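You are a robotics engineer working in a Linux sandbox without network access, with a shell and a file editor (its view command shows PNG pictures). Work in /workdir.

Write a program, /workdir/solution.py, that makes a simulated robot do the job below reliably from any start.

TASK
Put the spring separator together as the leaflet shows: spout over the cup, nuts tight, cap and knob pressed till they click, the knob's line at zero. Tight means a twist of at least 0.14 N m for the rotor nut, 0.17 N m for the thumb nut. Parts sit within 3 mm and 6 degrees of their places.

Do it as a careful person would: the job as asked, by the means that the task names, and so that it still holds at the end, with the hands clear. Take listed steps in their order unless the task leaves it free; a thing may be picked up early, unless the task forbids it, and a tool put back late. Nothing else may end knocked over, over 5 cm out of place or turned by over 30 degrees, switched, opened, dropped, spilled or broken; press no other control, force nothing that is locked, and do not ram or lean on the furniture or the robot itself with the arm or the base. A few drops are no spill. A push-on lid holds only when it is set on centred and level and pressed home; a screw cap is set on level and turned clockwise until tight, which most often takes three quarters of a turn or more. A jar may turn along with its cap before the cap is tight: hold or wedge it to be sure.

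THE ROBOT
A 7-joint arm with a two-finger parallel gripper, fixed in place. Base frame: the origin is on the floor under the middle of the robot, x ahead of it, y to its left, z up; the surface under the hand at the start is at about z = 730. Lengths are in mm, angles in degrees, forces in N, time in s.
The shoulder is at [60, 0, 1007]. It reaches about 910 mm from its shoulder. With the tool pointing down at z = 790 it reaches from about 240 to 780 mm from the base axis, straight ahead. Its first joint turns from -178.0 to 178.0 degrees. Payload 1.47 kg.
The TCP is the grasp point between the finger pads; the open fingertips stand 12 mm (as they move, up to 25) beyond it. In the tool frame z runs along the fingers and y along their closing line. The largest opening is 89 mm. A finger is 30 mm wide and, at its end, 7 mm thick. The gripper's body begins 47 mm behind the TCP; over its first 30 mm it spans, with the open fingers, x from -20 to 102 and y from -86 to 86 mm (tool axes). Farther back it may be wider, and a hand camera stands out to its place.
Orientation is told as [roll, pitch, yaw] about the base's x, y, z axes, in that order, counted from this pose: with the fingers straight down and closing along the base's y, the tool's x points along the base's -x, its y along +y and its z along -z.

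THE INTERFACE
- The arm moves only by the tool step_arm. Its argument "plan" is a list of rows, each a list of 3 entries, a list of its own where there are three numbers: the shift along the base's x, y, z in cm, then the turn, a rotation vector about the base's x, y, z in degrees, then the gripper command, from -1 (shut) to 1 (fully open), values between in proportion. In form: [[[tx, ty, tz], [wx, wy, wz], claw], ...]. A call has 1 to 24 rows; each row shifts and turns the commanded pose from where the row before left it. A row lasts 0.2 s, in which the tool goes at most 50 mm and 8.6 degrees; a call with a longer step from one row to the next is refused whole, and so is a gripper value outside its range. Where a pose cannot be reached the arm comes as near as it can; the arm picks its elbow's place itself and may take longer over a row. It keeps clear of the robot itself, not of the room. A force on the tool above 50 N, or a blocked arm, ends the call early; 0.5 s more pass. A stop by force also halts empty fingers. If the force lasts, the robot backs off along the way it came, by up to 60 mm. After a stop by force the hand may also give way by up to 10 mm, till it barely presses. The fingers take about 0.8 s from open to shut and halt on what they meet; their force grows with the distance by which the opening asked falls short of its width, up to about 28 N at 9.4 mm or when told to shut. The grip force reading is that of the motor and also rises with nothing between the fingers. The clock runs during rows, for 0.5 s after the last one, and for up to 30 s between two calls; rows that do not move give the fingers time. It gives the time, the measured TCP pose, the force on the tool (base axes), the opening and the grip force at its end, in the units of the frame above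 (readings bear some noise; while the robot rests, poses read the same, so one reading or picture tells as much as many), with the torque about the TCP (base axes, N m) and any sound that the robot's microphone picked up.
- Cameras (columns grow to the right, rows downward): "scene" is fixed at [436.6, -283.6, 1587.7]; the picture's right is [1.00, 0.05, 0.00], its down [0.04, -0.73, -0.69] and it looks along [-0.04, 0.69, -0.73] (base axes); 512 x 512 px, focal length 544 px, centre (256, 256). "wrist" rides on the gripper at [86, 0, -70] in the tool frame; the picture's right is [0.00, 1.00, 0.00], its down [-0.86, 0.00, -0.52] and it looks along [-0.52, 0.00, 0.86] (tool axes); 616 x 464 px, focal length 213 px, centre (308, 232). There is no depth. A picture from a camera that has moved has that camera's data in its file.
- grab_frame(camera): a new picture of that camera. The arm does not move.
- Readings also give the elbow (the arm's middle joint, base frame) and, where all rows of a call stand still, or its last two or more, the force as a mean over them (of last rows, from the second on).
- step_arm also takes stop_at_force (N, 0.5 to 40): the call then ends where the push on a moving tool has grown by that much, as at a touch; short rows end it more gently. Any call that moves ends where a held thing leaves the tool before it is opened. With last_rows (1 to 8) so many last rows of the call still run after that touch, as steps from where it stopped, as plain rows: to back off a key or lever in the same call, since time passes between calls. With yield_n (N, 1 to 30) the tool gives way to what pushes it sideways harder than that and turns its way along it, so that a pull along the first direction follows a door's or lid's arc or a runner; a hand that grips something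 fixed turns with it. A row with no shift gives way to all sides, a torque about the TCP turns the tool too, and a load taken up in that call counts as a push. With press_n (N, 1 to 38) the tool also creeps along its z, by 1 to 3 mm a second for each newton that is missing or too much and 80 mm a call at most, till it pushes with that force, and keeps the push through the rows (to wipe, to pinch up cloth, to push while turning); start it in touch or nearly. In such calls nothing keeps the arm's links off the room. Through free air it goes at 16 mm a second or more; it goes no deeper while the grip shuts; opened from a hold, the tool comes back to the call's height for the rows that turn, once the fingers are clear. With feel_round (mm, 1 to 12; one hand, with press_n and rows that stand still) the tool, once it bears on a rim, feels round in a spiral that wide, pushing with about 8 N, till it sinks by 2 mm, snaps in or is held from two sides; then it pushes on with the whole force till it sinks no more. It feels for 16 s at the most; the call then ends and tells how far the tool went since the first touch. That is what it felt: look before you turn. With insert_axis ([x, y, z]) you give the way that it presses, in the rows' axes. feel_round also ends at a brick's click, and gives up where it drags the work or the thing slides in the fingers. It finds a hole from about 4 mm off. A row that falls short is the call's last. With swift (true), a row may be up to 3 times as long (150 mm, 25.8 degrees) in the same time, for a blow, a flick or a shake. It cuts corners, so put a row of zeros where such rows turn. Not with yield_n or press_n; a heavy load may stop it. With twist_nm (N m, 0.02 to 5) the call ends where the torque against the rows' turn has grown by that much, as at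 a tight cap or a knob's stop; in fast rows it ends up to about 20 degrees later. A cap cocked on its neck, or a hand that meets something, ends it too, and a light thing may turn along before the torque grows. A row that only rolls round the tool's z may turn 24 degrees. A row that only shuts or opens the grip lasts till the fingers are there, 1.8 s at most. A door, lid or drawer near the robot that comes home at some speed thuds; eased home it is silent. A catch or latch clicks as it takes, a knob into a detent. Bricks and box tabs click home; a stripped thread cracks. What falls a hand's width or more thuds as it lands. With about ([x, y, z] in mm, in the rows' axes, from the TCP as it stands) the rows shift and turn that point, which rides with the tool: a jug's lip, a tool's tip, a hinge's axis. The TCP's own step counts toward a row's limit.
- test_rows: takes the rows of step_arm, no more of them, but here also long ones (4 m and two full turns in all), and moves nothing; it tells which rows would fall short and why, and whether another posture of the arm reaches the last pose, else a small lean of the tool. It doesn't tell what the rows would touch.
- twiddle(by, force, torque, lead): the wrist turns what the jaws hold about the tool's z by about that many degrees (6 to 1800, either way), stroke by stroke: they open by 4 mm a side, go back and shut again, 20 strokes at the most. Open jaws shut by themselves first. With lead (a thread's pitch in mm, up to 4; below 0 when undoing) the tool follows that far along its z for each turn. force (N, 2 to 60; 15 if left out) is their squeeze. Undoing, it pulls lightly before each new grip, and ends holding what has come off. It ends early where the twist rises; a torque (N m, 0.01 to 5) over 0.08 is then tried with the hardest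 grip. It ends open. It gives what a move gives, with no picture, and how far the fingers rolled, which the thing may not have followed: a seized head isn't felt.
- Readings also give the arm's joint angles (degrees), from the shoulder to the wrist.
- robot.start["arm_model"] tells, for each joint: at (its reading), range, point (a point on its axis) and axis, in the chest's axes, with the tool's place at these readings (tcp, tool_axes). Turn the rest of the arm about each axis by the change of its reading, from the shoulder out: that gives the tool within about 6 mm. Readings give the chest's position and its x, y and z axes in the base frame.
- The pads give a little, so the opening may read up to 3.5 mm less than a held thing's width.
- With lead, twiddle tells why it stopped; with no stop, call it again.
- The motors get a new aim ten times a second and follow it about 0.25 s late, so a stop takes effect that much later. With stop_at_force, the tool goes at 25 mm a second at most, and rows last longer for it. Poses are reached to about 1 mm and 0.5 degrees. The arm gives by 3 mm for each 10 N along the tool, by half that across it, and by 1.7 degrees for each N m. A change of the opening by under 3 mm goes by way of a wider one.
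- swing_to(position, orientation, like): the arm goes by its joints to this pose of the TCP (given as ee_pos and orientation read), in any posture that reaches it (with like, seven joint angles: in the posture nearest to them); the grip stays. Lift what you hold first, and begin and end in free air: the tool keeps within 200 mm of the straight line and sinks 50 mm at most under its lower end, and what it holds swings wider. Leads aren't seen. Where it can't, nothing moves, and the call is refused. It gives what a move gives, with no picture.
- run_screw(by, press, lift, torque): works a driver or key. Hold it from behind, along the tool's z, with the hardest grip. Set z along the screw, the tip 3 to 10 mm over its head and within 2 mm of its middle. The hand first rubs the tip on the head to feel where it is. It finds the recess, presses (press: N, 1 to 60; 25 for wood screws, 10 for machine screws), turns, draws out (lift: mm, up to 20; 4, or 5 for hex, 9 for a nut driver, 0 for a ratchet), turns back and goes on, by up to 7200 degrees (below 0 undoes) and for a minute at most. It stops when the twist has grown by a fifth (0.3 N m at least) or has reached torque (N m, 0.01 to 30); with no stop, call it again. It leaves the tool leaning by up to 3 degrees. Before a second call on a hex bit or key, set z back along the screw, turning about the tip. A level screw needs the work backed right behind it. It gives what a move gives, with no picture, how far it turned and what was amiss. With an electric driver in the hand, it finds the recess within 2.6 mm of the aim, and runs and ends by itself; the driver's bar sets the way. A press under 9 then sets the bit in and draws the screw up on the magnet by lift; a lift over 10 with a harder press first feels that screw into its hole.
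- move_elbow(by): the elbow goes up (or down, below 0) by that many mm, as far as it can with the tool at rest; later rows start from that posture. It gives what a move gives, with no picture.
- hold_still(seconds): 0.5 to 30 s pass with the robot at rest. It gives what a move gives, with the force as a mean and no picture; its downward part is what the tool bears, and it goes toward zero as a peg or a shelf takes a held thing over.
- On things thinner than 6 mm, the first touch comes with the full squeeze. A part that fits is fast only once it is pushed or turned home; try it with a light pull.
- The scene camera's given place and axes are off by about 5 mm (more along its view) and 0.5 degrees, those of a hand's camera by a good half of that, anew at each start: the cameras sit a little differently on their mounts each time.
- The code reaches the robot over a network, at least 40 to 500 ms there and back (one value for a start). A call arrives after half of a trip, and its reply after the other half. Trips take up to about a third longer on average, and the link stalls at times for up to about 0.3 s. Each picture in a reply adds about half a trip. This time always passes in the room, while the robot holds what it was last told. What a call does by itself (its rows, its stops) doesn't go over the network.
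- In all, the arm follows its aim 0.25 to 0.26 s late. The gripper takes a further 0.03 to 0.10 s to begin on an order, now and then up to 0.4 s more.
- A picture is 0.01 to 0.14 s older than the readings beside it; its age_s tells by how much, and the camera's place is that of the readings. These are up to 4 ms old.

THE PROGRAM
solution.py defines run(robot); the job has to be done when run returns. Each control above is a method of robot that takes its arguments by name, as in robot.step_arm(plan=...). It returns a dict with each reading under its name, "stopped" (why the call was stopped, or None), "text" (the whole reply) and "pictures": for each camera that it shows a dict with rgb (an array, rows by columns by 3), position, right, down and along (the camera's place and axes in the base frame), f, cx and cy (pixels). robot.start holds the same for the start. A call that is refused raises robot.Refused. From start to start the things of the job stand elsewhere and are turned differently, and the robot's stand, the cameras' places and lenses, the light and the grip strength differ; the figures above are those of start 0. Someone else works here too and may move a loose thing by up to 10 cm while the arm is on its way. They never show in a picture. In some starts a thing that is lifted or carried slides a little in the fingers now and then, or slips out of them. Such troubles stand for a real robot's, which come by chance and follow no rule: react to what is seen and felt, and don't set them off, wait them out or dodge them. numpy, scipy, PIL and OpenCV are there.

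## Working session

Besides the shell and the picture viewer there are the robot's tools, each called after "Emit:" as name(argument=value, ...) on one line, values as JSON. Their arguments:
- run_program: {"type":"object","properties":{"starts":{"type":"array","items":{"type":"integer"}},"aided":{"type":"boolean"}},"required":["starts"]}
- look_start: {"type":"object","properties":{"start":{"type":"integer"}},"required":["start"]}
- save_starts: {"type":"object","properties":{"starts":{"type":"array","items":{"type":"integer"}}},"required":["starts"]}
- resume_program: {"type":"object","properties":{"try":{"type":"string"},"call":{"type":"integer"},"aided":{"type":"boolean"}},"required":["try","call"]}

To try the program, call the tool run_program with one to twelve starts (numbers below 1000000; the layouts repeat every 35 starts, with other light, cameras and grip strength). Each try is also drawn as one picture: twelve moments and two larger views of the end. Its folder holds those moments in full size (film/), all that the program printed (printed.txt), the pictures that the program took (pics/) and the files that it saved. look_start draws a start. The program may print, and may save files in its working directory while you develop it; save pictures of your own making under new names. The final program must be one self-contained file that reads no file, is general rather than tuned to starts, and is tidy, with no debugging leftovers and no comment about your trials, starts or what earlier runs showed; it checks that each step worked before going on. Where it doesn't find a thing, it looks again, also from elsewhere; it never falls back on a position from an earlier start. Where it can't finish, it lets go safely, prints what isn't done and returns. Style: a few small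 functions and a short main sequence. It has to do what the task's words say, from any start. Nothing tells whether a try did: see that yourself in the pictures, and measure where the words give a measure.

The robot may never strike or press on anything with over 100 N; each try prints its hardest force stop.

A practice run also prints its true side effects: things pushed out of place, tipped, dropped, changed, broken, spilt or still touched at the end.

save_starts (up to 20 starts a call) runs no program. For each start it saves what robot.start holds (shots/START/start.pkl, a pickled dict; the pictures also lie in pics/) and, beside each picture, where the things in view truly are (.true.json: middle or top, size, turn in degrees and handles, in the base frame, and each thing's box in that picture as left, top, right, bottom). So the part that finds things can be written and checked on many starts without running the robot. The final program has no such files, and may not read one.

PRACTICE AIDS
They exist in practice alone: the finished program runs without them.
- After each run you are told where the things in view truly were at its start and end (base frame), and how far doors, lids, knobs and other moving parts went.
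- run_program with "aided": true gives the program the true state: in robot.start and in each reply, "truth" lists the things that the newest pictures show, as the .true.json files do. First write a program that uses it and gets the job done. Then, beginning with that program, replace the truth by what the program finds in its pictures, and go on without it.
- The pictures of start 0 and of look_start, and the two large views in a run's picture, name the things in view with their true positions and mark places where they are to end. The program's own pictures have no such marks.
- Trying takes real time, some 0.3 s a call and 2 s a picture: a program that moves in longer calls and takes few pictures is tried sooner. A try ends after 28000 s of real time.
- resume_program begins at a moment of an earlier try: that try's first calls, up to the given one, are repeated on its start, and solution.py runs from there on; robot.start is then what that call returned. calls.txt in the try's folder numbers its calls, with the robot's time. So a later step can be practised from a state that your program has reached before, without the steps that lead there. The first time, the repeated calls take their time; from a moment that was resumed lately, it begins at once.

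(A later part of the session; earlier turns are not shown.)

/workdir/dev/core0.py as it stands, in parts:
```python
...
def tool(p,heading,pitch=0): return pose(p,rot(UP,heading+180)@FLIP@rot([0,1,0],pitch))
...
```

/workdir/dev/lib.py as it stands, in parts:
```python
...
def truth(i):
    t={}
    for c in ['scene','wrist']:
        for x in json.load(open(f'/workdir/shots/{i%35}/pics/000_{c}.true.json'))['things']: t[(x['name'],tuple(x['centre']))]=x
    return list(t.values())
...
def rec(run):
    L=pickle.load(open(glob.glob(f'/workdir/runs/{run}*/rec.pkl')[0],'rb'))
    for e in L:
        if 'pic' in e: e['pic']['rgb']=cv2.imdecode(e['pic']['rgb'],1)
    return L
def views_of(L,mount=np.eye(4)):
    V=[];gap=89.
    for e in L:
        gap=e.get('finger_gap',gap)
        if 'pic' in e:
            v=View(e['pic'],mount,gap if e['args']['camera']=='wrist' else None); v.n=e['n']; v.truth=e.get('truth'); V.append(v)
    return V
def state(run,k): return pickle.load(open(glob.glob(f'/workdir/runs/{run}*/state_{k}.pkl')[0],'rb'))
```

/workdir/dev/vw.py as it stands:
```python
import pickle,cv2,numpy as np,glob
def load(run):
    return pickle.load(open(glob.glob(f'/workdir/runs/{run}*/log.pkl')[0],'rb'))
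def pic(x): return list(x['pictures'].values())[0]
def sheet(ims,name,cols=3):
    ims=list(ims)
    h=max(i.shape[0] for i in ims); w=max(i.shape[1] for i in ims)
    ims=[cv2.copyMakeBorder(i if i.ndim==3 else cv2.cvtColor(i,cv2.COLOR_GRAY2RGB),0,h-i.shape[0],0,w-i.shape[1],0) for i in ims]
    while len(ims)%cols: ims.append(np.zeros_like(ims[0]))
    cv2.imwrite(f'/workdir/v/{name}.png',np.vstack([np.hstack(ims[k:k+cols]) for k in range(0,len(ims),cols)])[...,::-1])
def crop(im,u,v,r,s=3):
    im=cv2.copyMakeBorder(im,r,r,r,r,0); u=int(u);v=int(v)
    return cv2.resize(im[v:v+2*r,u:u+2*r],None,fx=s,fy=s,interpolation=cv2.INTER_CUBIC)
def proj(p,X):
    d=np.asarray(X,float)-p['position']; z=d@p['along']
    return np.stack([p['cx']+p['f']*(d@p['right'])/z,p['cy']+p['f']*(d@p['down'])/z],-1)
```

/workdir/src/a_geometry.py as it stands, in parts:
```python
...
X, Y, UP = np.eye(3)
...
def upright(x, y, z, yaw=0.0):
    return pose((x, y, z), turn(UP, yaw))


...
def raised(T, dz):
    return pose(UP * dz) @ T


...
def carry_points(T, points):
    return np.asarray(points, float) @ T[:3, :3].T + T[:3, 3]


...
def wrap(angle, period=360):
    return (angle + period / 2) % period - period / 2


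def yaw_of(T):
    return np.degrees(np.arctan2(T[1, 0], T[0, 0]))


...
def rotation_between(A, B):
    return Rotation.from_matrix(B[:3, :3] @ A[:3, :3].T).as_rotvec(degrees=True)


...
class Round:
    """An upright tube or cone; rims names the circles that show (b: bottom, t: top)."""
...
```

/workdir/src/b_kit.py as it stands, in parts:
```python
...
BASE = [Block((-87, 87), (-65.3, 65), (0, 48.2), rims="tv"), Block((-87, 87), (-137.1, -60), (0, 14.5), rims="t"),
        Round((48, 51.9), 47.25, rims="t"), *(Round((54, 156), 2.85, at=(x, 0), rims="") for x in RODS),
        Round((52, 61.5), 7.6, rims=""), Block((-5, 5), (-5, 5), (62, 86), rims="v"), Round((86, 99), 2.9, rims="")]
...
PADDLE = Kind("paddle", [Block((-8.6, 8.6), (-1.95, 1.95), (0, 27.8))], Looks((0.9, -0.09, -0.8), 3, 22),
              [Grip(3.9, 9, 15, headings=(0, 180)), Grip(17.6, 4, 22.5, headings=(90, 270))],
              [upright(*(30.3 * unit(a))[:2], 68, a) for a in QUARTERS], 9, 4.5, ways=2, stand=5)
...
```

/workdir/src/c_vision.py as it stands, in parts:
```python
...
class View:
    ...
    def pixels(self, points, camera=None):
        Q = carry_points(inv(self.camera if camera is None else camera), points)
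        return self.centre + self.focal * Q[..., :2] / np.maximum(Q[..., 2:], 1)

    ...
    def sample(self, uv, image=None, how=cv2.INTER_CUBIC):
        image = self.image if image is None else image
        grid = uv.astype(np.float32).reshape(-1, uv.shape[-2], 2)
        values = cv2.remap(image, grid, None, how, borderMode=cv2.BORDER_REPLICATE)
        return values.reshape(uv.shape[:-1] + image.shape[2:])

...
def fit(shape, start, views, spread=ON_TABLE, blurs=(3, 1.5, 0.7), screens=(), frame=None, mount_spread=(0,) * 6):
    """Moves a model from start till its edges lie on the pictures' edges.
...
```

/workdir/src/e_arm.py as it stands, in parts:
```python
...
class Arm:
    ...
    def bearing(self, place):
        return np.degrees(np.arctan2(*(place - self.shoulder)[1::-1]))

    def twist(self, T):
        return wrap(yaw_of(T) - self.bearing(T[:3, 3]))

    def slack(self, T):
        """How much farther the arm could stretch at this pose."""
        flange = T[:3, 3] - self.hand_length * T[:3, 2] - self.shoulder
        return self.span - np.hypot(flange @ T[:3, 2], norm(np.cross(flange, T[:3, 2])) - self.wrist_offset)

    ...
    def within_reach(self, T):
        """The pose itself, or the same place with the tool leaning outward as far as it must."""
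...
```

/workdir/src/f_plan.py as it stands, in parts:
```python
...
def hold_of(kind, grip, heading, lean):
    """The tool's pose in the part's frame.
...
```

```bash
cd /workdir/dev; python3 - <<'E'
from lib import *
L=rec('012_start2'); s=state('012_start2',5)
V={v.n:v for v in views_of(L,s['mount'])}
ims=[]
for n in (246,249,252,258,424,427,430,436):
    v=V[n]; u=v.pixels([carry_points(v.tool,UP*25)])[0]
    ims.append(crop(v.image.astype(np.uint8),u[0],u[1]-(50 if n in(246,424) else 20),65,3))
    B=inv(s['base'])
    print(n,[(np.round(t['centre']),t['yaw'],t['tilt'],t['size']) for t in v.truth if t['name']=='rotor paddle'][:4],[ (t['centre'],t['yaw']) for t in v.truth if t['name'] in('rotor','paddle rest')])
sheet(ims,'p2',4)
print(s['base'],yaw_of(s['base']))
E
```

```text
246 [(array([394., 360., 749.]), 27.0, 0, [18.0, 4.0, 28.0]), (array([408., 332., 749.]), 27.0, 0, [18.0, 4.0, 28.0]), (array([423., 303., 749.]), 27.0, 0, [18.0, 4.0, 28.0]), (array([437., 275., 749.]), 27.0, 0, [18.0, 4.0, 28.0])] [([474.0, 594.0, 806.0], -135.0)]
249 [(array([394., 360., 749.]), 27.0, 0, [18.0, 4.0, 28.0]), (array([408., 332., 749.]), 27.0, 0, [18.0, 4.0, 28.0]), (array([423., 303., 749.]), 27.0, 0, [18.0, 4.0, 28.0]), (array([437., 275., 749.]), 27.0, 0, [18.0, 4.0, 28.0])] [([474.0, 594.0, 806.0], -135.0)]
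252 [(array([394., 360., 749.]), 27.0, 0, [18.0, 4.0, 28.0]), (array([408., 332., 749.]), 27.0, 0, [18.0, 4.0, 28.0]), (array([423., 303., 749.]), 27.0, 0, [18.0, 4.0, 28.0]), (array([437., 275., 749.]), 27.0, 0, [18.0, 4.0, 28.0])] [([474.0, 594.0, 806.0], -135.0)]
258 [(array([394., 360., 749.]), 27.0, 0, [18.0, 4.0, 28.0]), (array([408., 332., 749.]), 27.0, 0, [18.0, 4.0, 28.0]), (array([495., 574., 830.]), -42.0, 2, [18.0, 4.0, 28.0]), (array([437., 275., 749.]), 27.0, 0, [18.0, 4.0, 28.0])] [([474.0, 594.0, 806.0], -135.0)]
424 [(array([394., 361., 749.]), 27.0, 0, [18.0, 4.0, 28.0]), (array([409., 332., 749.]), 27.0, 0, [18.0, 4.0, 28.0]), (array([427., 291., 744.]), 27.0, 90, [18.0, 4.0, 28.0]), (array([438., 275., 749.]), 27.0, 0, [18.0, 4.0, 28.0])] [([474.0, 595.0, 806.0], -133.0)]
427 [(array([394., 361., 749.]), 27.0, 0, [18.0, 4.0, 28.0]), (array([409., 332., 749.]), 27.0, 0, [18.0, 4.0, 28.0]), (array([427., 291., 744.]), 27.0, 90, [18.0, 4.0, 28.0]), (array([438., 275., 749.]), 27.0, 0, [18.0, 4.0, 28.0])] [([474.0, 595.0, 806.0], -133.0)]
430 [(array([396., 362., 749.]), 27.0, 0, [18.0, 4.0, 28.0]), (array([409., 332., 749.]), 27.0, 0, [18.0, 4.0, 28.0]), (array([427., 291., 744.]), 27.0, 90, [18.0, 4.0, 28.0]), (array([438., 275., 749.]), 27.0, 0, [18.0, 4.0, 28.0])] [([474.0, 595.0, 806.0], -133.0)]
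436 [(array([495., 573., 832.]), -46.0, 1, [18.0, 4.0, 28.0]), (array([409., 332., 749.]), 27.0, 0, [18.0, 4.0, 28.0]), (array([427., 291., 744.]), 27.0, 90, [18.0, 4.0, 28.0]), (array([438., 275., 749.]), 27.0, 0, [18.0, 4.0, 28.0])] [([474.0, 595.0, 806.0], -133.0)]
[[ 7.08176501e-01  7.06035440e-01  0.00000000e+00  4.74116177e+02]
 [-7.06035440e-01  7.08176501e-01  0.00000000e+00  5.94391182e+02]
 [ 0.00000000e+00  0.00000000e+00  1.00000000e+00  7.30000000e+02]
 [ 0.00000000e+00  0.00000000e+00  0.00000000e+00  1.00000000e+00]] -44.913256516324104
```

View /workdir/v/p2.png

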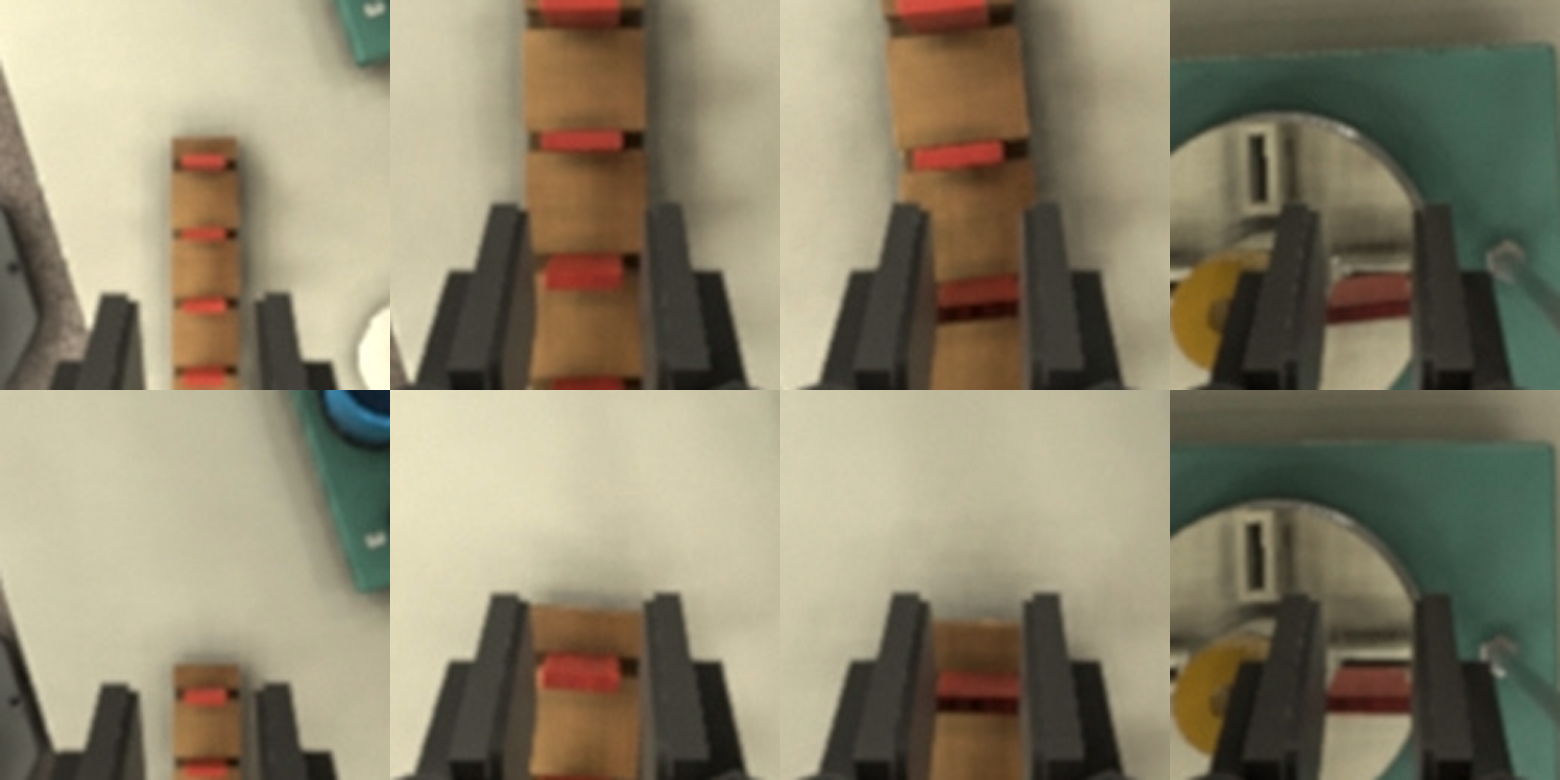

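```bash
cd /workdir/dev; cat data.py | head -30; cat plan_test.py | head -40; python3 - <<'E'
from lib import *
B=pickle.load(open('/workdir/dev/bases.pkl','rb'))
class R: pass
out=[]
for i in range(35):
    r=R(); r.start=pickle.load(open(f'/workdir/shots/{i}/start.pkl','rb')); arm=Arm(r)
    b=B[i]; base=b if np.shape(b)==(4,4) else upright(b[0],b[1],730,b[2])
    row=[]
    for seat in PADDLE.seats:
        best=(99,)
        for h in (0,180):
            for lean in (0,4,8,12,16,20):
                T=base@seat@hold_of(PADDLE,PADDLE.grips[0],h,lean); T=raised(T,9)
                if abs(arm.twist(T))>150: continue
                W=arm.within_reach(T); t=norm(rotation_between(T,W))
                best=min(best,(round(t,1),lean,round(arm.slack(T))))
        row.append(best)
    P=[t for t in truth(i) if t['name']=='rotor paddle']
    d=[round(norm(np.array(t['centre'][:2])-arm.shoulder[:2])) for t in P]
    rel=[round(wrap(t['yaw']-arm.bearing(np.array(t['centre'])),180)) for t in P]
    print(i,round(norm(base[:2,3]-arm.shoulder[:2])),round(wrap(yaw_of(base)+90-arm.bearing(base[:3,3]))),row,d,rel[:1])
print(arm.span,arm.hand_length,arm.wrist_offset)
E
```

```text
from plan_test import *
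BASES=pickle.load(open('/workdir/dev/bases.pkl','rb'))
STARTS=(2,11,30,5,16,19,21,26,12,25,31,34)
def survey_data(i):
    L=pickle.load(open(f'/workdir/runs/007_start{i}/rec.pkl','rb'))
    for e in L:
        if 'pic' in e: e['pic']['rgb']=cv2.imdecode(e['pic']['rgb'],1)
    B,mount=pickle.load(open(f'/workdir/runs/007_start{i}/calib.pkl','rb')); B[2,3]=730
    return B,views_of(L,mount),[(NAMES[t['name']],true_pose(t)) for t in truth(i) if t['name'] in NAMES]
from lib import *
import time
from types import SimpleNamespace as NS
NAMES={'speed knob':KNOB,'catch cup':CUP,'spacer ring':SPACER,'rotor':ROTOR,'rotor nut':ROTOR_NUT,'rotor paddle':PADDLE,'liner ring':LINER,'separator drum':DRUM,'drum lid':LID,'thumb nut':THUMB_NUT,'hopper':HOPPER,'hopper cap':CAP}
def true_pose(t):
    T=upright(*t['centre'][:2],t['foot_top_z'][0],t['yaw'])
    if t['name']=='separator drum': T=T@pose((0,21.5,0))
    return T
if __name__=='__main__':
  B=pickle.load(open('bases.pkl','rb'))
  for i in map(int,sys.argv[1:]):
    s=pickle.load(open(f'/workdir/shots/{i}/start.pkl','rb')); arm=Arm(NS(start=s))
    parts=[NS(kind=NAMES[t['name']],pose=true_pose(t)) for t in truth(i) if t['name'] in NAMES]
    out=[]; t0=time.time()
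    for kind in KINDS:
        for part,seat in zip([p for p in parts if p.kind is kind],kind.seats):
            obs=np.vstack([carry_points(B[i],skin_of(BASE)),carry_points(B[i],LEAFLET)]+[carry_points(p.pose,skin_of(p.kind.shape)) for p in parts if p is not part])
            m=plan_move(arm,part,[B[i]@seat],obs,kind.ways,turns=(0,-45,-90) if 'nut' in kind.name else (0,))
            if m is None: out.append(f'{kind.name}:NONE')
            else:
                g=m.grip; out.append(f"{kind.name[:6]}{'E' if g.spare==4 else ''}:{tilt_of(m.hold):.0f}/{clearance(part.pose@m.hold,g.width+g.spare,obs):.0f},{clearance(m.goal@m.hold,g.width+g.spare,obs):.0f}")
            part.pose=B[i]@seat
    print(i,len(parts),' '.join(out),round(time.time()-t0))
0 626 -12 [(np.float64(0.0), 0, 98), (np.float64(0.0), 0, 63), (np.float64(0.0), 0, 86), (np.float64(0.0), 0, 122)] [349, 355, 364, 376] [9]
1 617 -7 [(np.float64(0.0), 0, 104), (np.float64(0.0), 0, 71), (np.float64(0.0), 0, 96), (np.float64(0.0), 0, 130)] [388, 378, 371, 367] [-20]
2 724 -10 [(np.float64(0.0), 12, 5), (np.float64(0.0), 12, 16), (np.float64(0.0), 20, 4), (np.float64(0.0), 0, 25)] [491, 481, 473, 467] [-20]
3 567 7 [(np.float64(0.0), 0, 146), (np.float64(0.0), 0, 120), (np.float64(0.0), 0, 153), (np.float64(0.0), 0, 180)] [402, 422, 443, 465] [36]
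4 638 -16 [(np.float64(0.0), 0, 88), (np.float64(0.0), 0, 52), (np.float64(0.0), 0, 72), (np.float64(0.0), 0, 109)] [388, 384, 382, 384] [-10]
5 717 -6 [(np.float64(0.0), 0, 5), (np.float64(0.0), 8, 6), (np.float64(0.0), 12, 5), (np.float64(0.0), 0, 32)] [500, 495, 493, 494] [-9]
6 618 -7 [(np.float64(0.0), 0, 103), (np.float64(0.0), 0, 71), (np.float64(0.0), 0, 96), (np.float64(0.0), 0, 130)] [377, 377, 380, 386] [-3]
7 626 -12 [(np.float64(0.0), 0, 98), (np.float64(0.0), 0, 63), (np.float64(0.0), 0, 86), (np.float64(0.0), 0, 122)] [417, 411, 408, 407] [-13]
8 638 -16 [(np.float64(0.0), 0, 88), (np.float64(0.0), 0, 52), (np.float64(0.0), 0, 71), (np.float64(0.0), 0, 109)] [382, 373, 366, 361] [-19]
9 654 -20 [(np.float64(0.0), 0, 75), (np.float64(0.0), 0, 37), (np.float64(0.0), 0, 54), (np.float64(0.0), 0, 93)] [413, 406, 401, 399] [-15]
10 713 -2 [(np.float64(0.0), 0, 6), (np.float64(0.0), 8, 10), (np.float64(0.0), 0, 4), (np.float64(0.0), 0, 36)] [494, 512, 533, 553] [34]
11 713 -2 [(np.float64(0.0), 0, 6), (np.float64(0.0), 8, 10), (np.float64(0.0), 0, 4), (np.float64(0.0), 0, 36)] [478, 478, 481, 485] [-1]
12 671 -16 [(np.float64(0.0), 0, 55), (np.float64(0.0), 0, 19), (np.float64(0.0), 0, 39), (np.float64(0.0), 0, 76)] [400, 409, 420, 433] [13]
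13 653 -20 [(np.float64(0.0), 0, 75), (np.float64(0.0), 0, 37), (np.float64(0.0), 0, 54), (np.float64(0.0), 0, 93)] [404, 387, 373, 361] [-32]
14 590 -17 [(np.float64(0.0), 0, 136), (np.float64(0.0), 0, 99), (np.float64(0.0), 0, 118), (np.float64(0.0), 0, 156)] [371, 349, 329, 311] [-45]
15 617 -7 [(np.float64(0.0), 0, 104), (np.float64(0.0), 0, 71), (np.float64(0.0), 0, 96), (np.float64(0.0), 0, 130)] [412, 418, 425, 436] [8]
16 576 -19 [(np.float64(0.0), 0, 151), (np.float64(0.0), 0, 114), (np.float64(0.0), 0, 132), (np.float64(0.0), 0, 170)] [320, 314, 311, 312] [-14]
17 618 -7 [(np.float64(0.0), 0, 104), (np.float64(0.0), 0, 71), (np.float64(0.0), 0, 96), (np.float64(0.0), 0, 130)] [386, 395, 407, 420] [14]
18 613 -3 [(np.float64(0.0), 0, 105), (np.float64(0.0), 0, 75), (np.float64(0.0), 0, 103), (np.float64(0.0), 0, 135)] [394, 417, 441, 466] [44]
19 567 7 [(np.float64(0.0), 0, 145), (np.float64(0.0), 0, 120), (np.float64(0.0), 0, 153), (np.float64(0.0), 0, 180)] [410, 429, 449, 471] [34]
20 590 -18 [(np.float64(0.0), 0, 136), (np.float64(0.0), 0, 99), (np.float64(0.0), 0, 118), (np.float64(0.0), 0, 156)] [357, 358, 362, 369] [0]
21 626 -12 [(np.float64(0.0), 0, 98), (np.float64(0.0), 0, 63), (np.float64(0.0), 0, 86), (np.float64(0.0), 0, 122)] [393, 396, 402, 411] [4]
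22 654 -20 [(np.float64(0.0), 0, 75), (np.float64(0.0), 0, 37), (np.float64(0.0), 0, 54), (np.float64(0.0), 0, 93)] [379, 368, 360, 354] [-22]
23 667 -7 [(np.float64(0.0), 0, 54), (np.float64(0.0), 0, 22), (np.float64(0.0), 0, 47), (np.float64(0.0), 0, 81)] [456, 467, 479, 495] [19]
24 577 -13 [(np.float64(0.0), 0, 147), (np.float64(0.0), 0, 112), (np.float64(0.0), 0, 133), (np.float64(0.0), 0, 170)] [310, 309, 311, 315] [-6]
25 713 -2 [(np.float64(0.0), 0, 7), (np.float64(0.0), 8, 10), (np.float64(0.0), 0, 4), (np.float64(0.0), 0, 36)] [491, 505, 521, 537] [24]
26 667 -7 [(np.float64(0.0), 0, 54), (np.float64(0.0), 0, 22), (np.float64(0.0), 0, 47), (np.float64(0.0), 0, 81)] [428, 432, 437, 445] [4]
27 653 -20 [(np.float64(0.0), 0, 75), (np.float64(0.0), 0, 37), (np.float64(0.0), 0, 54), (np.float64(0.0), 0, 93)] [353, 351, 351, 354] [-7]
28 590 -18 [(np.float64(0.0), 0, 136), (np.float64(0.0), 0, 99), (np.float64(0.0), 0, 118), (np.float64(0.0), 0, 156)] [310, 315, 324, 335] [7]
29 638 -16 [(np.float64(0.0), 0, 88), (np.float64(0.0), 0, 52), (np.float64(0.0), 0, 71), (np.float64(0.0), 0, 109)] [415, 398, 382, 369] [-34]
30 713 -2 [(np.float64(0.0), 0, 6), (np.float64(0.0), 8, 10), (np.float64(0.0), 0, 4), (np.float64(0.0), 0, 36)] [493, 507, 522, 538] [23]
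31 686 -15 [(np.float64(0.0), 0, 40), (np.float64(0.0), 4, 20), (np.float64(0.0), 0, 24), (np.float64(0.0), 0, 62)] [460, 449, 439, 432] [-23]
32 638 -16 [(np.float64(0.0), 0, 88), (np.float64(0.0), 0, 52), (np.float64(0.0), 0, 71), (np.float64(0.0), 0, 109)] [383, 388, 397, 407] [7]
33 713 -2 [(np.float64(0.0), 0, 6), (np.float64(0.0), 8, 10), (np.float64(0.0), 4, 5), (np.float64(0.0), 0, 36)] [484, 494, 506, 520] [17]
34 667 -7 [(np.float64(0.0), 0, 54), (np.float64(0.0), 0, 22), (np.float64(0.0), 0, 47), (np.float64(0.0), 0, 81)] [404, 417, 432, 448] [22]
648.8499579548904 246.79975000000002 75.94197829073521
```

```bash
cd /workdir/dev; grep -c "out of reach" ../runs/012_start*/dbg.txt; grep -h "out of reach\|short" ../runs/012_start*/dbg.txt | grep -v move_elbow | cut -c1-260 | head; grep -h "heard" ../runs/012_start*/dbg.txt | sed 's/.*heard/heard/' | sort | uniq -c; awk '/CHECKPOINT 8/{p=1} p' ../runs/012_start0/dbg.txt | head -30 | cut -c1-150; python3 - <<'E'
from lib import *
L=rec('012_start0'); s=state('012_start0',8)
V=[v for v in views_of(L,s['mount']) if 300<v.n<345]
ims=[]
for v in V:
    u=v.pixels([carry_points(v.tool,UP*25)])[0]
    ims.append(crop(v.image.astype(np.uint8),u[0],u[1]-20,48,4))
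    c=[t for t in v.truth if t['name']=='rotor paddle']
    t=min(c,key=lambda t:norm(t['centre']-v.tool[:3,3]))
    print(v.n,t['centre'],t['yaw'],t['tilt'],carry_points(inv(v.tool),t['centre']).round(1))
sheet(ims[-12:],'p2',4)
E
```

```text
../runs/012_start0/dbg.txt:17
../runs/012_start11/dbg.txt:9
../runs/012_start2/dbg.txt:17
../runs/012_start34/dbg.txt:17
   #530 24  t1128.7 p[427.3, 570.1, 898.8] y78 F[1.0, -1.1, 2.7] M[-0.06, -0.05, -0.02] g31.5/0.6 j3=100 out of reach, approached as far as the arm can: row 20 (row 20: joint 7 at its end (1 is at the shoulder); short by 0.0 mm and 8.0 degrees)
   #531 21  t1129.5 p[426.1, 569.5, 898.7] y78 F[0.0, 0.6, 1.8] M[-0.01, -0.06, 0.03] g31.2/0.1 j3=100 out of reach, approached as far as the arm can: row 1 (row 1: joint 7 at its end (1 is at the shoulder); short by 1.0 mm and 8.0 degrees)
      4 heard: snap
      1 heard: snap | stopped in row 11: FORCE
CHECKPOINT 8 call 325
PLAN paddle 0.0 0.0 3.9 -0.0 3.32 -12.32
   #326 1  t672.3 p[381.8, 544.4, 871.3] y-45 F[-0.21, -0.17, 0.03] M[0.01, -0.04, -0.02] g12.7/0.0 j3=8 
   #327 16  t676.1 p[326.2, 237.8, 928.9] y-135 F[-0.11, -0.5, 0.08] M[0.03, -0.04, 0.01] g12.7/0.0 j3=-3 
   #328 picture
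see paddle [0.9, -2.13] 2.97 0.63 0.38 51
   #329 24 {'stop_at_force': 5} t681.7 p[328.1, 237.9, 811.0] y-132 F[-0.4, 0.1, -0.3] M[-0.02, 0.0, -0.01] g12.7/0.1 j3=-3 
   #330 5 {'stop_at_force': 5} t683.4 p[328.5, 238.1, 796.4] y-132 F[-0.24, -0.17, 0.17] M[-0.02, 0.01, 0.0] g12.7/0.1 j3=-3 
   #331 picture
see paddle [-1.61, 0.3] 0.6 0.48 0.38 49
   #332 7 {'stop_at_force': 5} t685.6 p[327.0, 236.5, 774.2] y-131 F[-0.18, -0.1, -0.21] M[0.04, -0.02, 0.03] g12.7/0.1 j3=-3 
   #333 1  t686.6 p[327.0, 236.5, 774.2] y-131 F[0.03, -0.14, 0.1] M[0.02, 0.04, 0.01] g4.5/26.1 j3=-3 
gap 4.5 3.9
   #334 picture
   #335 5 {'stop_at_force': 10} t688.4 p[327.2, 236.4, 785.9] y-131 F[-0.08, -0.2, -0.1] M[-0.02, -0.01, 0.03] g3.8/25.8 j3=-2 
   #336 18  t692.6 p[382.3, 502.8, 944.3] y-135 F[0.24, 0.29, 0.23] M[0.02, -0.04, 0.02] g3.8/25.8 j3=4 
   #337 picture
slide [2.36, -0.37] 0.21 16
refit [0.83, -0.23, 2.8] [0.07, -1.54, -0.42] 0.22 16
   truth-belief [-8.31, -0.71, 2.89] yaw -0.6 tilt 0 1.2
base [-0.18, -0.15] -0.24 0.53 276
   #338 20 {'stop_at_force': 5} t697.6 p[380.4, 500.3, 856.8] y-135 F[0.3, 0.04, -0.01] M[-0.04, -0.03, 0.0] g3.8/26.4 j3=4 
   #339 picture
slide [0.53, 0.83] 0.29 17
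   truth-belief [-9.44, -0.35, 2.39] yaw -0.1 tilt 2 0.0
base [-0.11, -0.09] -0.09 0.58 249
   #340 4 {'stop_at_force': 5} t699.3 p[380.5, 500.6, 850.6] y-136 F[0.08, -0.02, 0.13] M[0.01, 0.02, 0.01] g3.8/26.2 j3=4 
   #341 16 {'stop_at_force': 3.5} t701.6 p[380.5, 501.0, 845.4] y-136 F[0.1, -0.7, -1.1] M[-0.03, -0.01, 0.01] g3.8/25.7 j3=4 stopped in row 8: FORCE
lowered 5.34 [0.18, -0.39]
   #342 4  t703.0 p[380.5, 501.0, 846.6] y-136 F[0.35, 0.17, 0.07] M[-0.03, 0.01, 0.01] g3.8/25.9 j3=4 
301 [424.0, 545.0, 831.0] 45.0 0 [ 0.2  0.3 24.6]
306 [424.0, 545.0, 812.0] 45.0 0 [-0.4  0.4 59.4]
309 [347.0, 209.0, 749.0] 50.0 0 [ -1.3   0.5 180.1]
312 [347.0, 209.0, 749.0] 50.0 0 [-0.9  0.7 47.7]
315 [347.0, 210.0, 749.0] 50.0 1 [ 0.4  0.2 24.9]
318 [381.0, 545.0, 918.0] 135.0 0 [ 0.1 -0.1 25.1]
320 [382.0, 544.0, 830.0] 135.0 0 [-0.3 -0.3 24.5]
325 [382.0, 545.0, 812.0] 135.0 0 [ 0.3  0.7 59.2]
328 [322.0, 230.0, 749.0] 50.0 0 [ -8.7   2.8 179.9]
331 [322.0, 230.0, 749.0] 50.0 0 [-10.2   1.   47.5]
334 [322.0, 231.0, 749.0] 49.0 0 [-7.4 -0.  25.3]
337 [377.0, 497.0, 919.0] 45.0 0 [-7.7  0.6 25.2]
339 [375.0, 495.0, 831.0] 45.0 2 [-8.5  0.2 25.5]
```

View /workdir/v/p2.png

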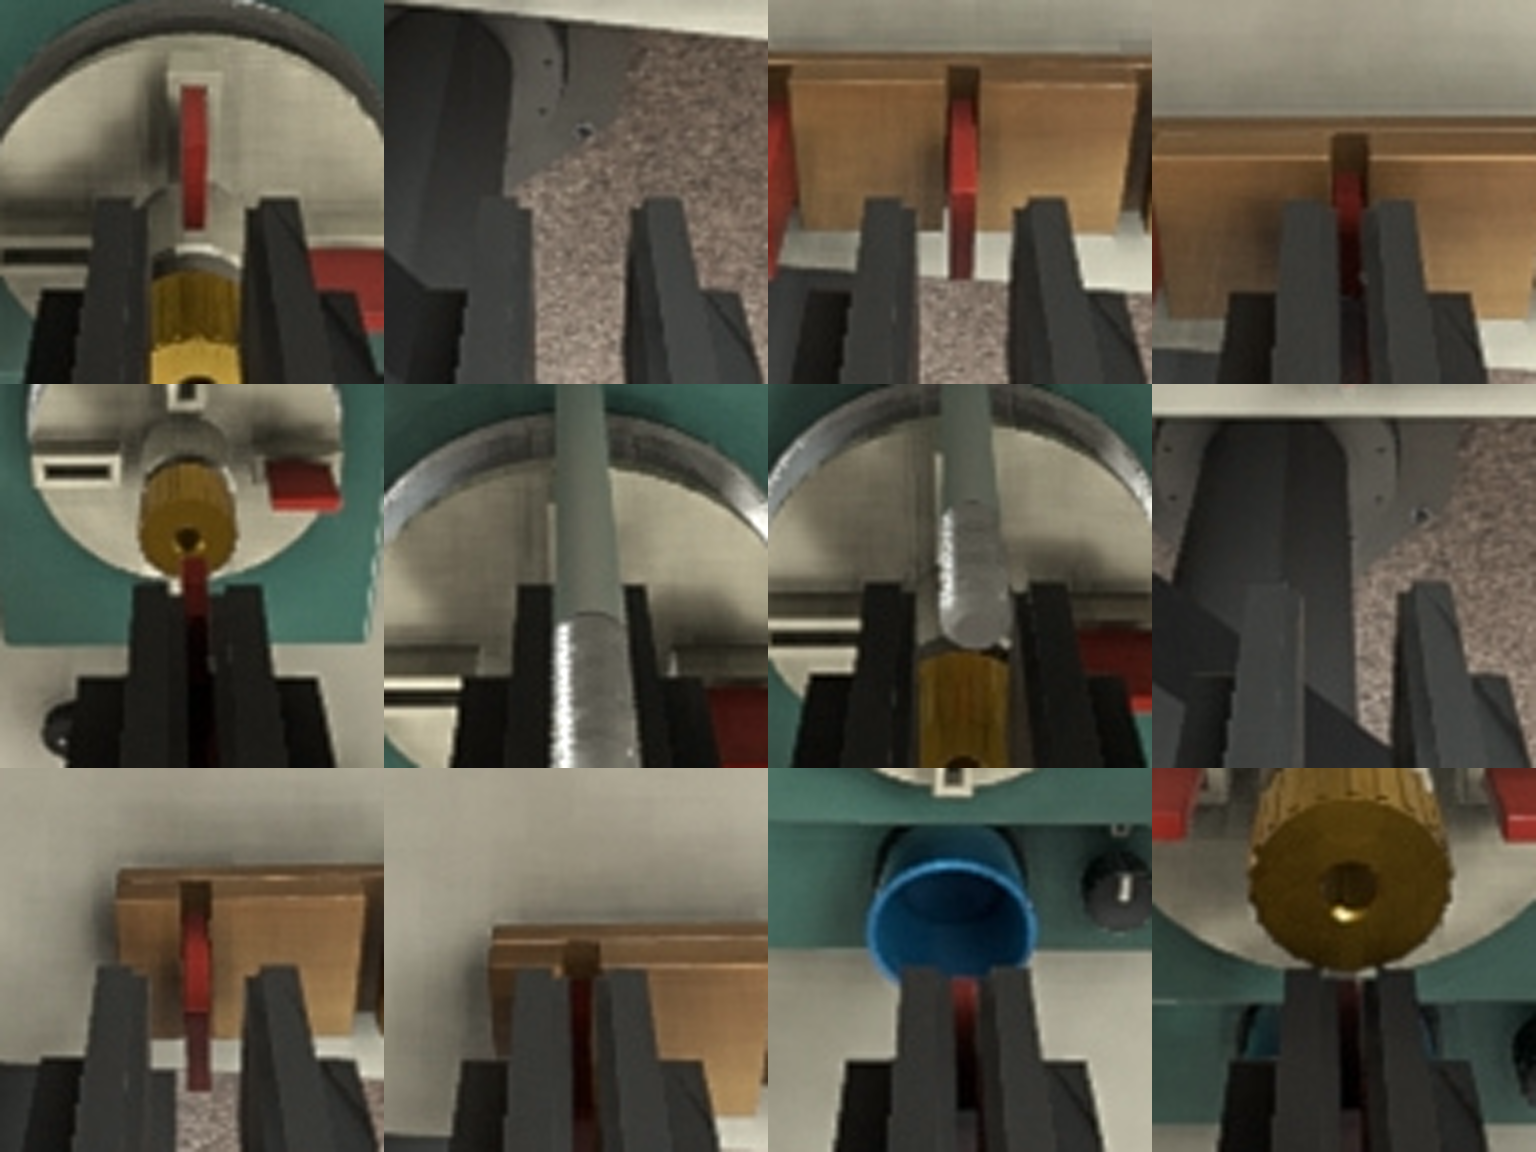

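```bash
cd /workdir; grep -h -B4 -A3 "left the tool" runs/01*/dbg.txt | cut -c1-170 | head -40; awk '/CHECKPOINT 4/{p=1} p' runs/012_start11/dbg.txt | sed -n '95,190p' | grep -v "^twist" | awk '{print $1,$2,$(NF>12?1:1)}' >/dev/null; cd dev; python3 - <<'E'
from lib import *
for run in ('012_start11','012_start2','012_start34','012_start0'):
    L=rec(run); out=[]; k=0
    for i,e in enumerate(L):
        if e['call']!='step_arm': continue
        p=e['args']['plan']
        if len(p)==1 and abs(p[0][1][2])>4 and abs(p[0][1][2])<7.5 and p[0][2]==-1: out.append(f"{e['wrist_torque'][2]:.2f}")
        elif 'twist_nm' in e['args'] and e['stopped']: out.append(f"| {e['n']}:")
        if len(out)>75: break
    print(run,e['grasp_force'],' '.join(out))
L=rec('012_start0')
for e in L[92:140]:
    if 'pic' in e: print(e['n'],[(t['centre'],t['tilt'],t['yaw']) for t in e['truth'] if t['name']=='rotor'],end=';')
E
```

```text
   #101 1  t229.3 p[237.5, 615.4, 769.3] y-103 F[0.17, 0.03, 0.7] M[-0.04, -0.04, 0.01] g24.9/28.2 j3=-1 
gap 24.9 25
   #102 picture
   #103 5 {'stop_at_force': 10} t231.2 p[236.9, 615.4, 781.5] y-103 F[0.0, 0.08, -0.52] M[0.0, 0.0, -0.02] g24.9/27.6 j3=-1 
   #104 19  t233.2 p[243.3, 613.5, 944.0] y-103 F[1.5, -0.4, -0.3] M[0.04, 0.09, -0.01] g0.2/23.1 j3=-2 stopped in row 7: the held thing left the tool; the commanded pose
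TROUBLE the arm was stopped on its way (stopped in row 7: the held thing left the tool; the commanded pose is now the measured one)
   #105 1  t234.2 p[240.9, 614.2, 943.8] y-103 F[-0.14, 0.03, -0.2] M[0.0, -0.01, -0.01] g8.1/0.1 j3=-2 
   #106 9 {'stop_at_force': 5} t236.6 p[240.9, 614.2, 979.2] y-103 F[-0.26, -0.02, -0.22] M[-0.01, 0.01, 0.0] g8.1/0.0 j3=-1 
   #107 15  t240.2 p[368.6, 469.6, 981.5] y-123 F[0.24, -0.08, -0.05] M[-0.01, 0.01, -0.01] g8.1/0.2 j3=-8 
012_start11 23.5 | 202: 0.03 0.17 0.17 0.21 0.25 0.13 0.11 0.02 | 230: 0.13 0.11 0.04 0.17 0.19 0.13 0.11 0.10 | 258: 0.12 0.10 0.02 0.17 0.22 0.16 0.12 0.01 | 286: 0.14 0.07 -0.01 0.14 0.21 0.12 0.10 | 311: 0.14 0.12 0.02 0.15 0.19 0.15 0.11 0.04 | 339: 0.17 0.14 0.00 0.14 0.20 0.18 0.11 0.05 | 367: 0.16 0.12 0.04 0.17 0.24 0.15 0.09 0.02 | 395: 0.19 0.14 0.04 0.18 0.25 0.13 0.11 0.08 | 423: 0.13 0.09 0.03 0.17Traceback (most recent call last):
  File "<stdin>", line 10, in <module>
KeyError: 'grasp_force'
```

```bash
cd /workdir/dev; python3 - <<'E'
from lib import *
for run in ('012_start2','012_start34','012_start0'):
    L=rec(run); out=[]; k=0
    for i,e in enumerate(L):
        if e['call']!='step_arm': continue
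        p=e['args']['plan']
        if len(p)==1 and abs(p[0][1][2])>4 and abs(p[0][1][2])<7.5 and p[0][2]==-1: out.append(f"{e['wrist_torque'][2]:.2f}"); g=e['grasp_force']
        elif 'twist_nm' in e['args'] and e['stopped']: out.append(f"| {e['n']}:")
        if len(out)>60: break
    print(run,g,' '.join(out))
L=rec('012_start0')
for e in L[92:140]:
    if 'pic' in e: print(e['n'],[(t['centre'],t['tilt'],t['yaw']) for t in e['truth'] if t['name']=='rotor'],end=';')
print()
L=rec('012_start11')
print(L[201]['text'])
s=state('012_start11',4)
V=[v for v in views_of(L,s['mount']) if 110<v.n<160]
L0=rec('012_start0'); V0={v.n:v for v in views_of(L0,state('012_start0',4)['mount'])}
ims=[]
for v in [V0[n] for n in V0 if n in (146,149,268,511,514,689)]+V[1:3]:
    u=v.pixels([carry_points(v.tool,UP*25)])[0]
    ims.append(crop(v.image.astype(np.uint8),u[0],u[1]-10,48,4))
sheet(ims,'p2',4)
E
```

```text
012_start2 27.7 | 219: 0.18 0.09 0.05 0.23 0.17 0.26
012_start34 28.0 | 216: 0.14 0.09 0.06 0.17 0.20 0.25 0.25 0.24 0.16 0.08 0.15 | 253: 0.27 0.25 0.22 0.14 0.10 | 272: 0.24 0.30 | 528: 0.08 0.05 0.02 0.05 | 545: 0.04 0.05 0.02 0.02 | 561: 0.02 0.09 0.08 0.07 | 577: 0.03 0.08 0.00 0.05 | 593: 0.03 0.01 0.00 0.06 0.01 | 612: 0.11 0.07 0.03 0.04 | 628: 0.07 0.06 0.00 0.02 | 644: 0.04 0.07 0.06
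012_start0 27.6 | 222: 0.10 0.19 0.19 0.20 0.25 0.13 0.09 0.02 | 250: 0.15 0.03 0.04 0.29 | 590: 0.12 0.28 0.26 0.27 0.28 0.20 0.21 0.15 0.08 | 621: 0.28 0.23 0.16 0.12 0.14 0.14 0.17 0.13 0.02 | 652: 0.16 0.16 0.13 0.21 0.22 0.20 0.06 | 677: 0.21 0.29
93 [([237.0, 615.0, 743.0], 0, -148.0)];96 [([237.0, 615.0, 743.0], 0, -148.0)];99 [([237.0, 615.0, 743.0], 0, -148.0)];102 [([237.0, 615.0, 743.0], 0, -148.0)];108 [([233.0, 614.0, 743.0], 0, -145.0)];110 [([233.0, 614.0, 743.0], 0, -145.0)];112 [([233.0, 614.0, 743.0], 0, -145.0)];114 [([233.0, 614.0, 743.0], 0, -145.0)];117 [([233.0, 614.0, 743.0], 0, -145.0)];119 [([233.0, 614.0, 743.0], 0, -145.0)];123 [([233.0, 614.0, 743.0], 0, -145.0)];126 [([233.0, 614.0, 743.0], 0, -145.0)];129 [([232.0, 614.0, 743.0], 0, -145.0)];132 [([403.0, 524.0, 916.0], 0, -135.0)];134 [([403.0, 524.0, 851.0], 0, -135.0)];140 [([403.0, 524.0, 806.0], 0, -135.0)];
time_s: 506.1
ee_pos: [544.4, 523.6, 856.0]
orientation: [-0.1, 3.9, -148.9]
contact_force: [-0.7, 0.9, 1.2]
wrist_torque: [-0.03, -0.03, -0.11]
finger_gap: 22.8
grasp_force: 22.9
joint angles: [46.3, 55.6, 2.6, 52.4, -3.3, 68.3, 17.6]
elbow: [249.7, 200.7, 1127.2]
joints allow a turn about the tool's z of: [170.0, -200.0]
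chest position: [0.0, -0.0, 1007.0]
chest axes: [[1.0, 0.0, 0.0], [0.0, 1.0, 0.0], [0.0, 0.0, 1.0]]
stopped in row 14: the torque grew by the amount asked; the commanded pose is now the measured one
```

View /workdir/v/p2.png

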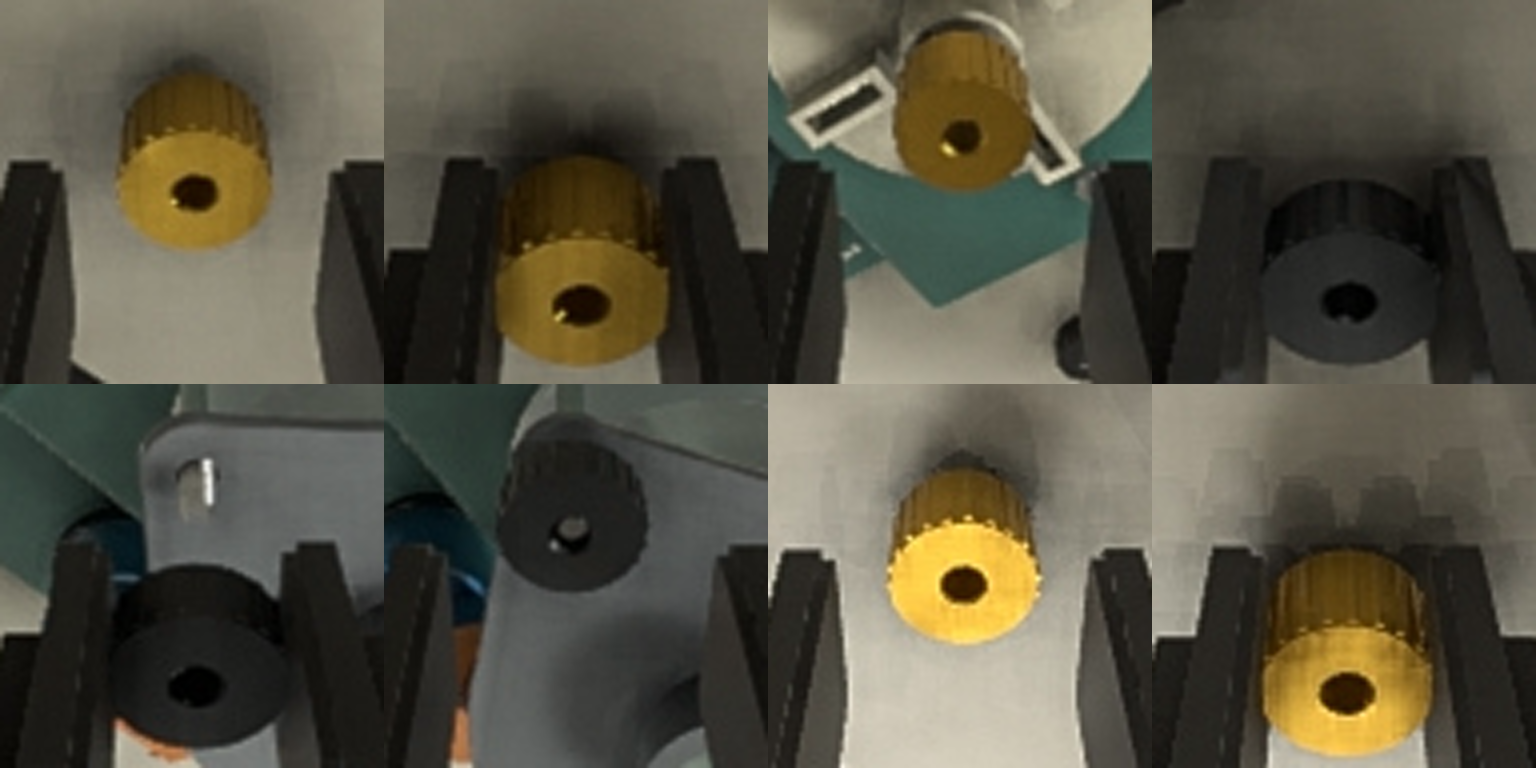

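```bash
cd /workdir/dev; python3 - <<'E'
from lib import *
ims=[]
for run in ('012_start0','012_start2','012_start11','012_start34'):
    L=rec(run); s=state(run,0)
    V=views_of(L[:30],s['mount'])[:5]
    # top-down rectified pictures of the ring at z=22
    acc=[]
    for v in V[1:5]:
        x,y=np.meshgrid(np.arange(-36,36,.2),np.arange(-68,-140,-.2))
        P=carry_points(s['base'],np.dstack([x,y,0*x+22]))
        acc.append(v.sample(v.pixels(P)))
    if run in('012_start0','012_start2'):
        for a in acc:
            a=np.clip(a,0,255).astype(np.uint8).copy(); cv2.circle(a,(180,int((102.2-68)*5)),int(24*5),(255,0,0),1); ims.append(a)
    for z in (20,22,24):
      for r0,r1 in ((26,24),(27,24.5),(28,25),(28,26),(29,26),(30,26)):
        f=fit([Round((16,z),r0,r1,rims='t')],s['base']@upright(0,-103,0),V,(3,3,0,0,0,0),screens=[(BASE[:1],s['base'])])
        if f.score>.3: print(run,z,r0,r1,(inv(s['base'])@f.pose)[:2,3].round(1),round(f.score,2))
sheet(ims,'p2',4)
E
```

```text
012_start0 20 26 24 [  -0.  -102.2] 0.48
012_start0 20 27 24.5 [  -0.3 -101.5] 0.55
012_start0 20 28 25 [  -0.2 -101.5] 0.55
012_start0 20 28 26 [   0.2 -102. ] 0.47
012_start0 20 29 26 [ -0.4 -99.8] 0.46
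012_start0 20 30 26 [ -1.8 -99.8] 0.44
012_start0 22 26 24 [  -0.9 -101.6] 0.47
012_start0 22 27 24.5 [  -0.3 -101.1] 0.55
012_start0 22 28 25 [  -0.  -101.3] 0.5
012_start0 22 28 26 [  -0.  -101.9] 0.49
012_start0 22 29 26 [ -0.5 -99.3] 0.44
012_start0 22 30 26 [ -1.5 -99.5] 0.4
012_start0 24 26 24 [  -0.6 -100. ] 0.47
012_start0 24 27 24.5 [  -0.2 -100.8] 0.52
012_start0 24 28 25 [ 1.000e-01 -1.011e+02] 0.46
012_start0 24 28 26 [   0.4 -100.6] 0.43
012_start0 24 29 26 [ -0.5 -98.9] 0.41
012_start0 24 30 26 [ -0.1 -99. ] 0.38
012_start2 20 26 24 [  -0.3 -101.3] 0.35
012_start2 20 27 24.5 [   0.3 -101.3] 0.4
012_start2 20 28 25 [   0.8 -101.2] 0.37
012_start2 20 28 26 [   1.2 -101.4] 0.35
012_start2 20 29 26 [   2.  -100.2] 0.32
012_start2 20 30 26 [  0.4 -97.6] 0.31
012_start2 22 26 24 [  -0.3 -101.3] 0.35
012_start2 22 27 24.5 [   0.4 -101. ] 0.37
012_start2 22 28 25 [   0.9 -100.5] 0.34
012_start2 22 28 26 [   0.9 -100.8] 0.34
012_start2 22 29 26 [ -0.2 -98.5] 0.31
012_start2 22 30 26 [  0.3 -97.2] 0.3
012_start2 24 26 24 [   0.4 -100.3] 0.33
012_start2 24 27 24.5 [   0.4 -100.9] 0.35
012_start2 24 28 25 [  0.5 -99.4] 0.32
012_start2 24 28 26 [   0.9 -100.5] 0.33
012_start11 20 26 24 [   0.  -101.6] 0.57
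012_start11 20 27 24.5 [ 1.000e-01 -1.011e+02] 0.57
012_start11 20 28 25 [  -0.2 -101.7] 0.55
012_start11 20 28 26 [   0.4 -100.8] 0.51
012_start11 20 29 26 [  -0.  -100.3] 0.47
012_start11 20 30 26 [ -0.8 -99.2] 0.47
012_start11 22 26 24 [   0.3 -100.8] 0.53
012_start11 22 27 24.5 [  -0.2 -100.7] 0.57
012_start11 22 28 25 [-1.000e-01 -1.015e+02] 0.53
012_start11 22 28 26 [  0.4 -99.9] 0.49
012_start11 22 29 26 [ -0.2 -98.7] 0.47
012_start11 22 30 26 [ -0.8 -99.1] 0.42
012_start11 24 26 24 [  -0.1 -100. ] 0.54
012_start11 24 27 24.5 [  -0.2 -100.4] 0.54
012_start11 24 28 25 [ -0.3 -99.3] 0.47
012_start11 24 28 26 [  0.2 -99.5] 0.47
012_start11 24 29 26 [ -0.2 -98.1] 0.45
012_start11 24 30 26 [ -0.4 -99.3] 0.38
012_start34 20 26 24 [  -0.2 -101.9] 0.56
012_start34 20 27 24.5 [   0.2 -102.1] 0.6
012_start34 20 28 25 [ 1.000e-01 -1.019e+02] 0.61
012_start34 20 28 26 [   0.2 -102. ] 0.53
012_start34 20 29 26 [   0.2 -100.9] 0.52
012_start34 20 30 26 [ -0.1 -99.6] 0.49
012_start34 22 26 24 [ 1.000e-01 -1.018e+02] 0.54
012_start34 22 27 24.5 [   0.3 -101.6] 0.58
012_start34 22 28 25 [  -0.  -101.6] 0.6
012_start34 22 28 26 [ 1.000e-01 -1.019e+02] 0.56
012_start34 22 29 26 [   0.  -100.2] 0.48
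012_start34 22 30 26 [ -0.6 -99.4] 0.47
012_start34 24 26 24 [  -0.7 -100.9] 0.54
012_start34 24 27 24.5 [ 1.00e-01 -1.01e+02] 0.56
012_start34 24 28 25 [   0.  -101.4] 0.55
012_start34 24 28 26 [ 1.000e-01 -1.016e+02] 0.54
012_start34 24 29 26 [ -0.2 -99.8] 0.46
012_start34 24 30 26 [ -0.3 -99.2] 0.44
```

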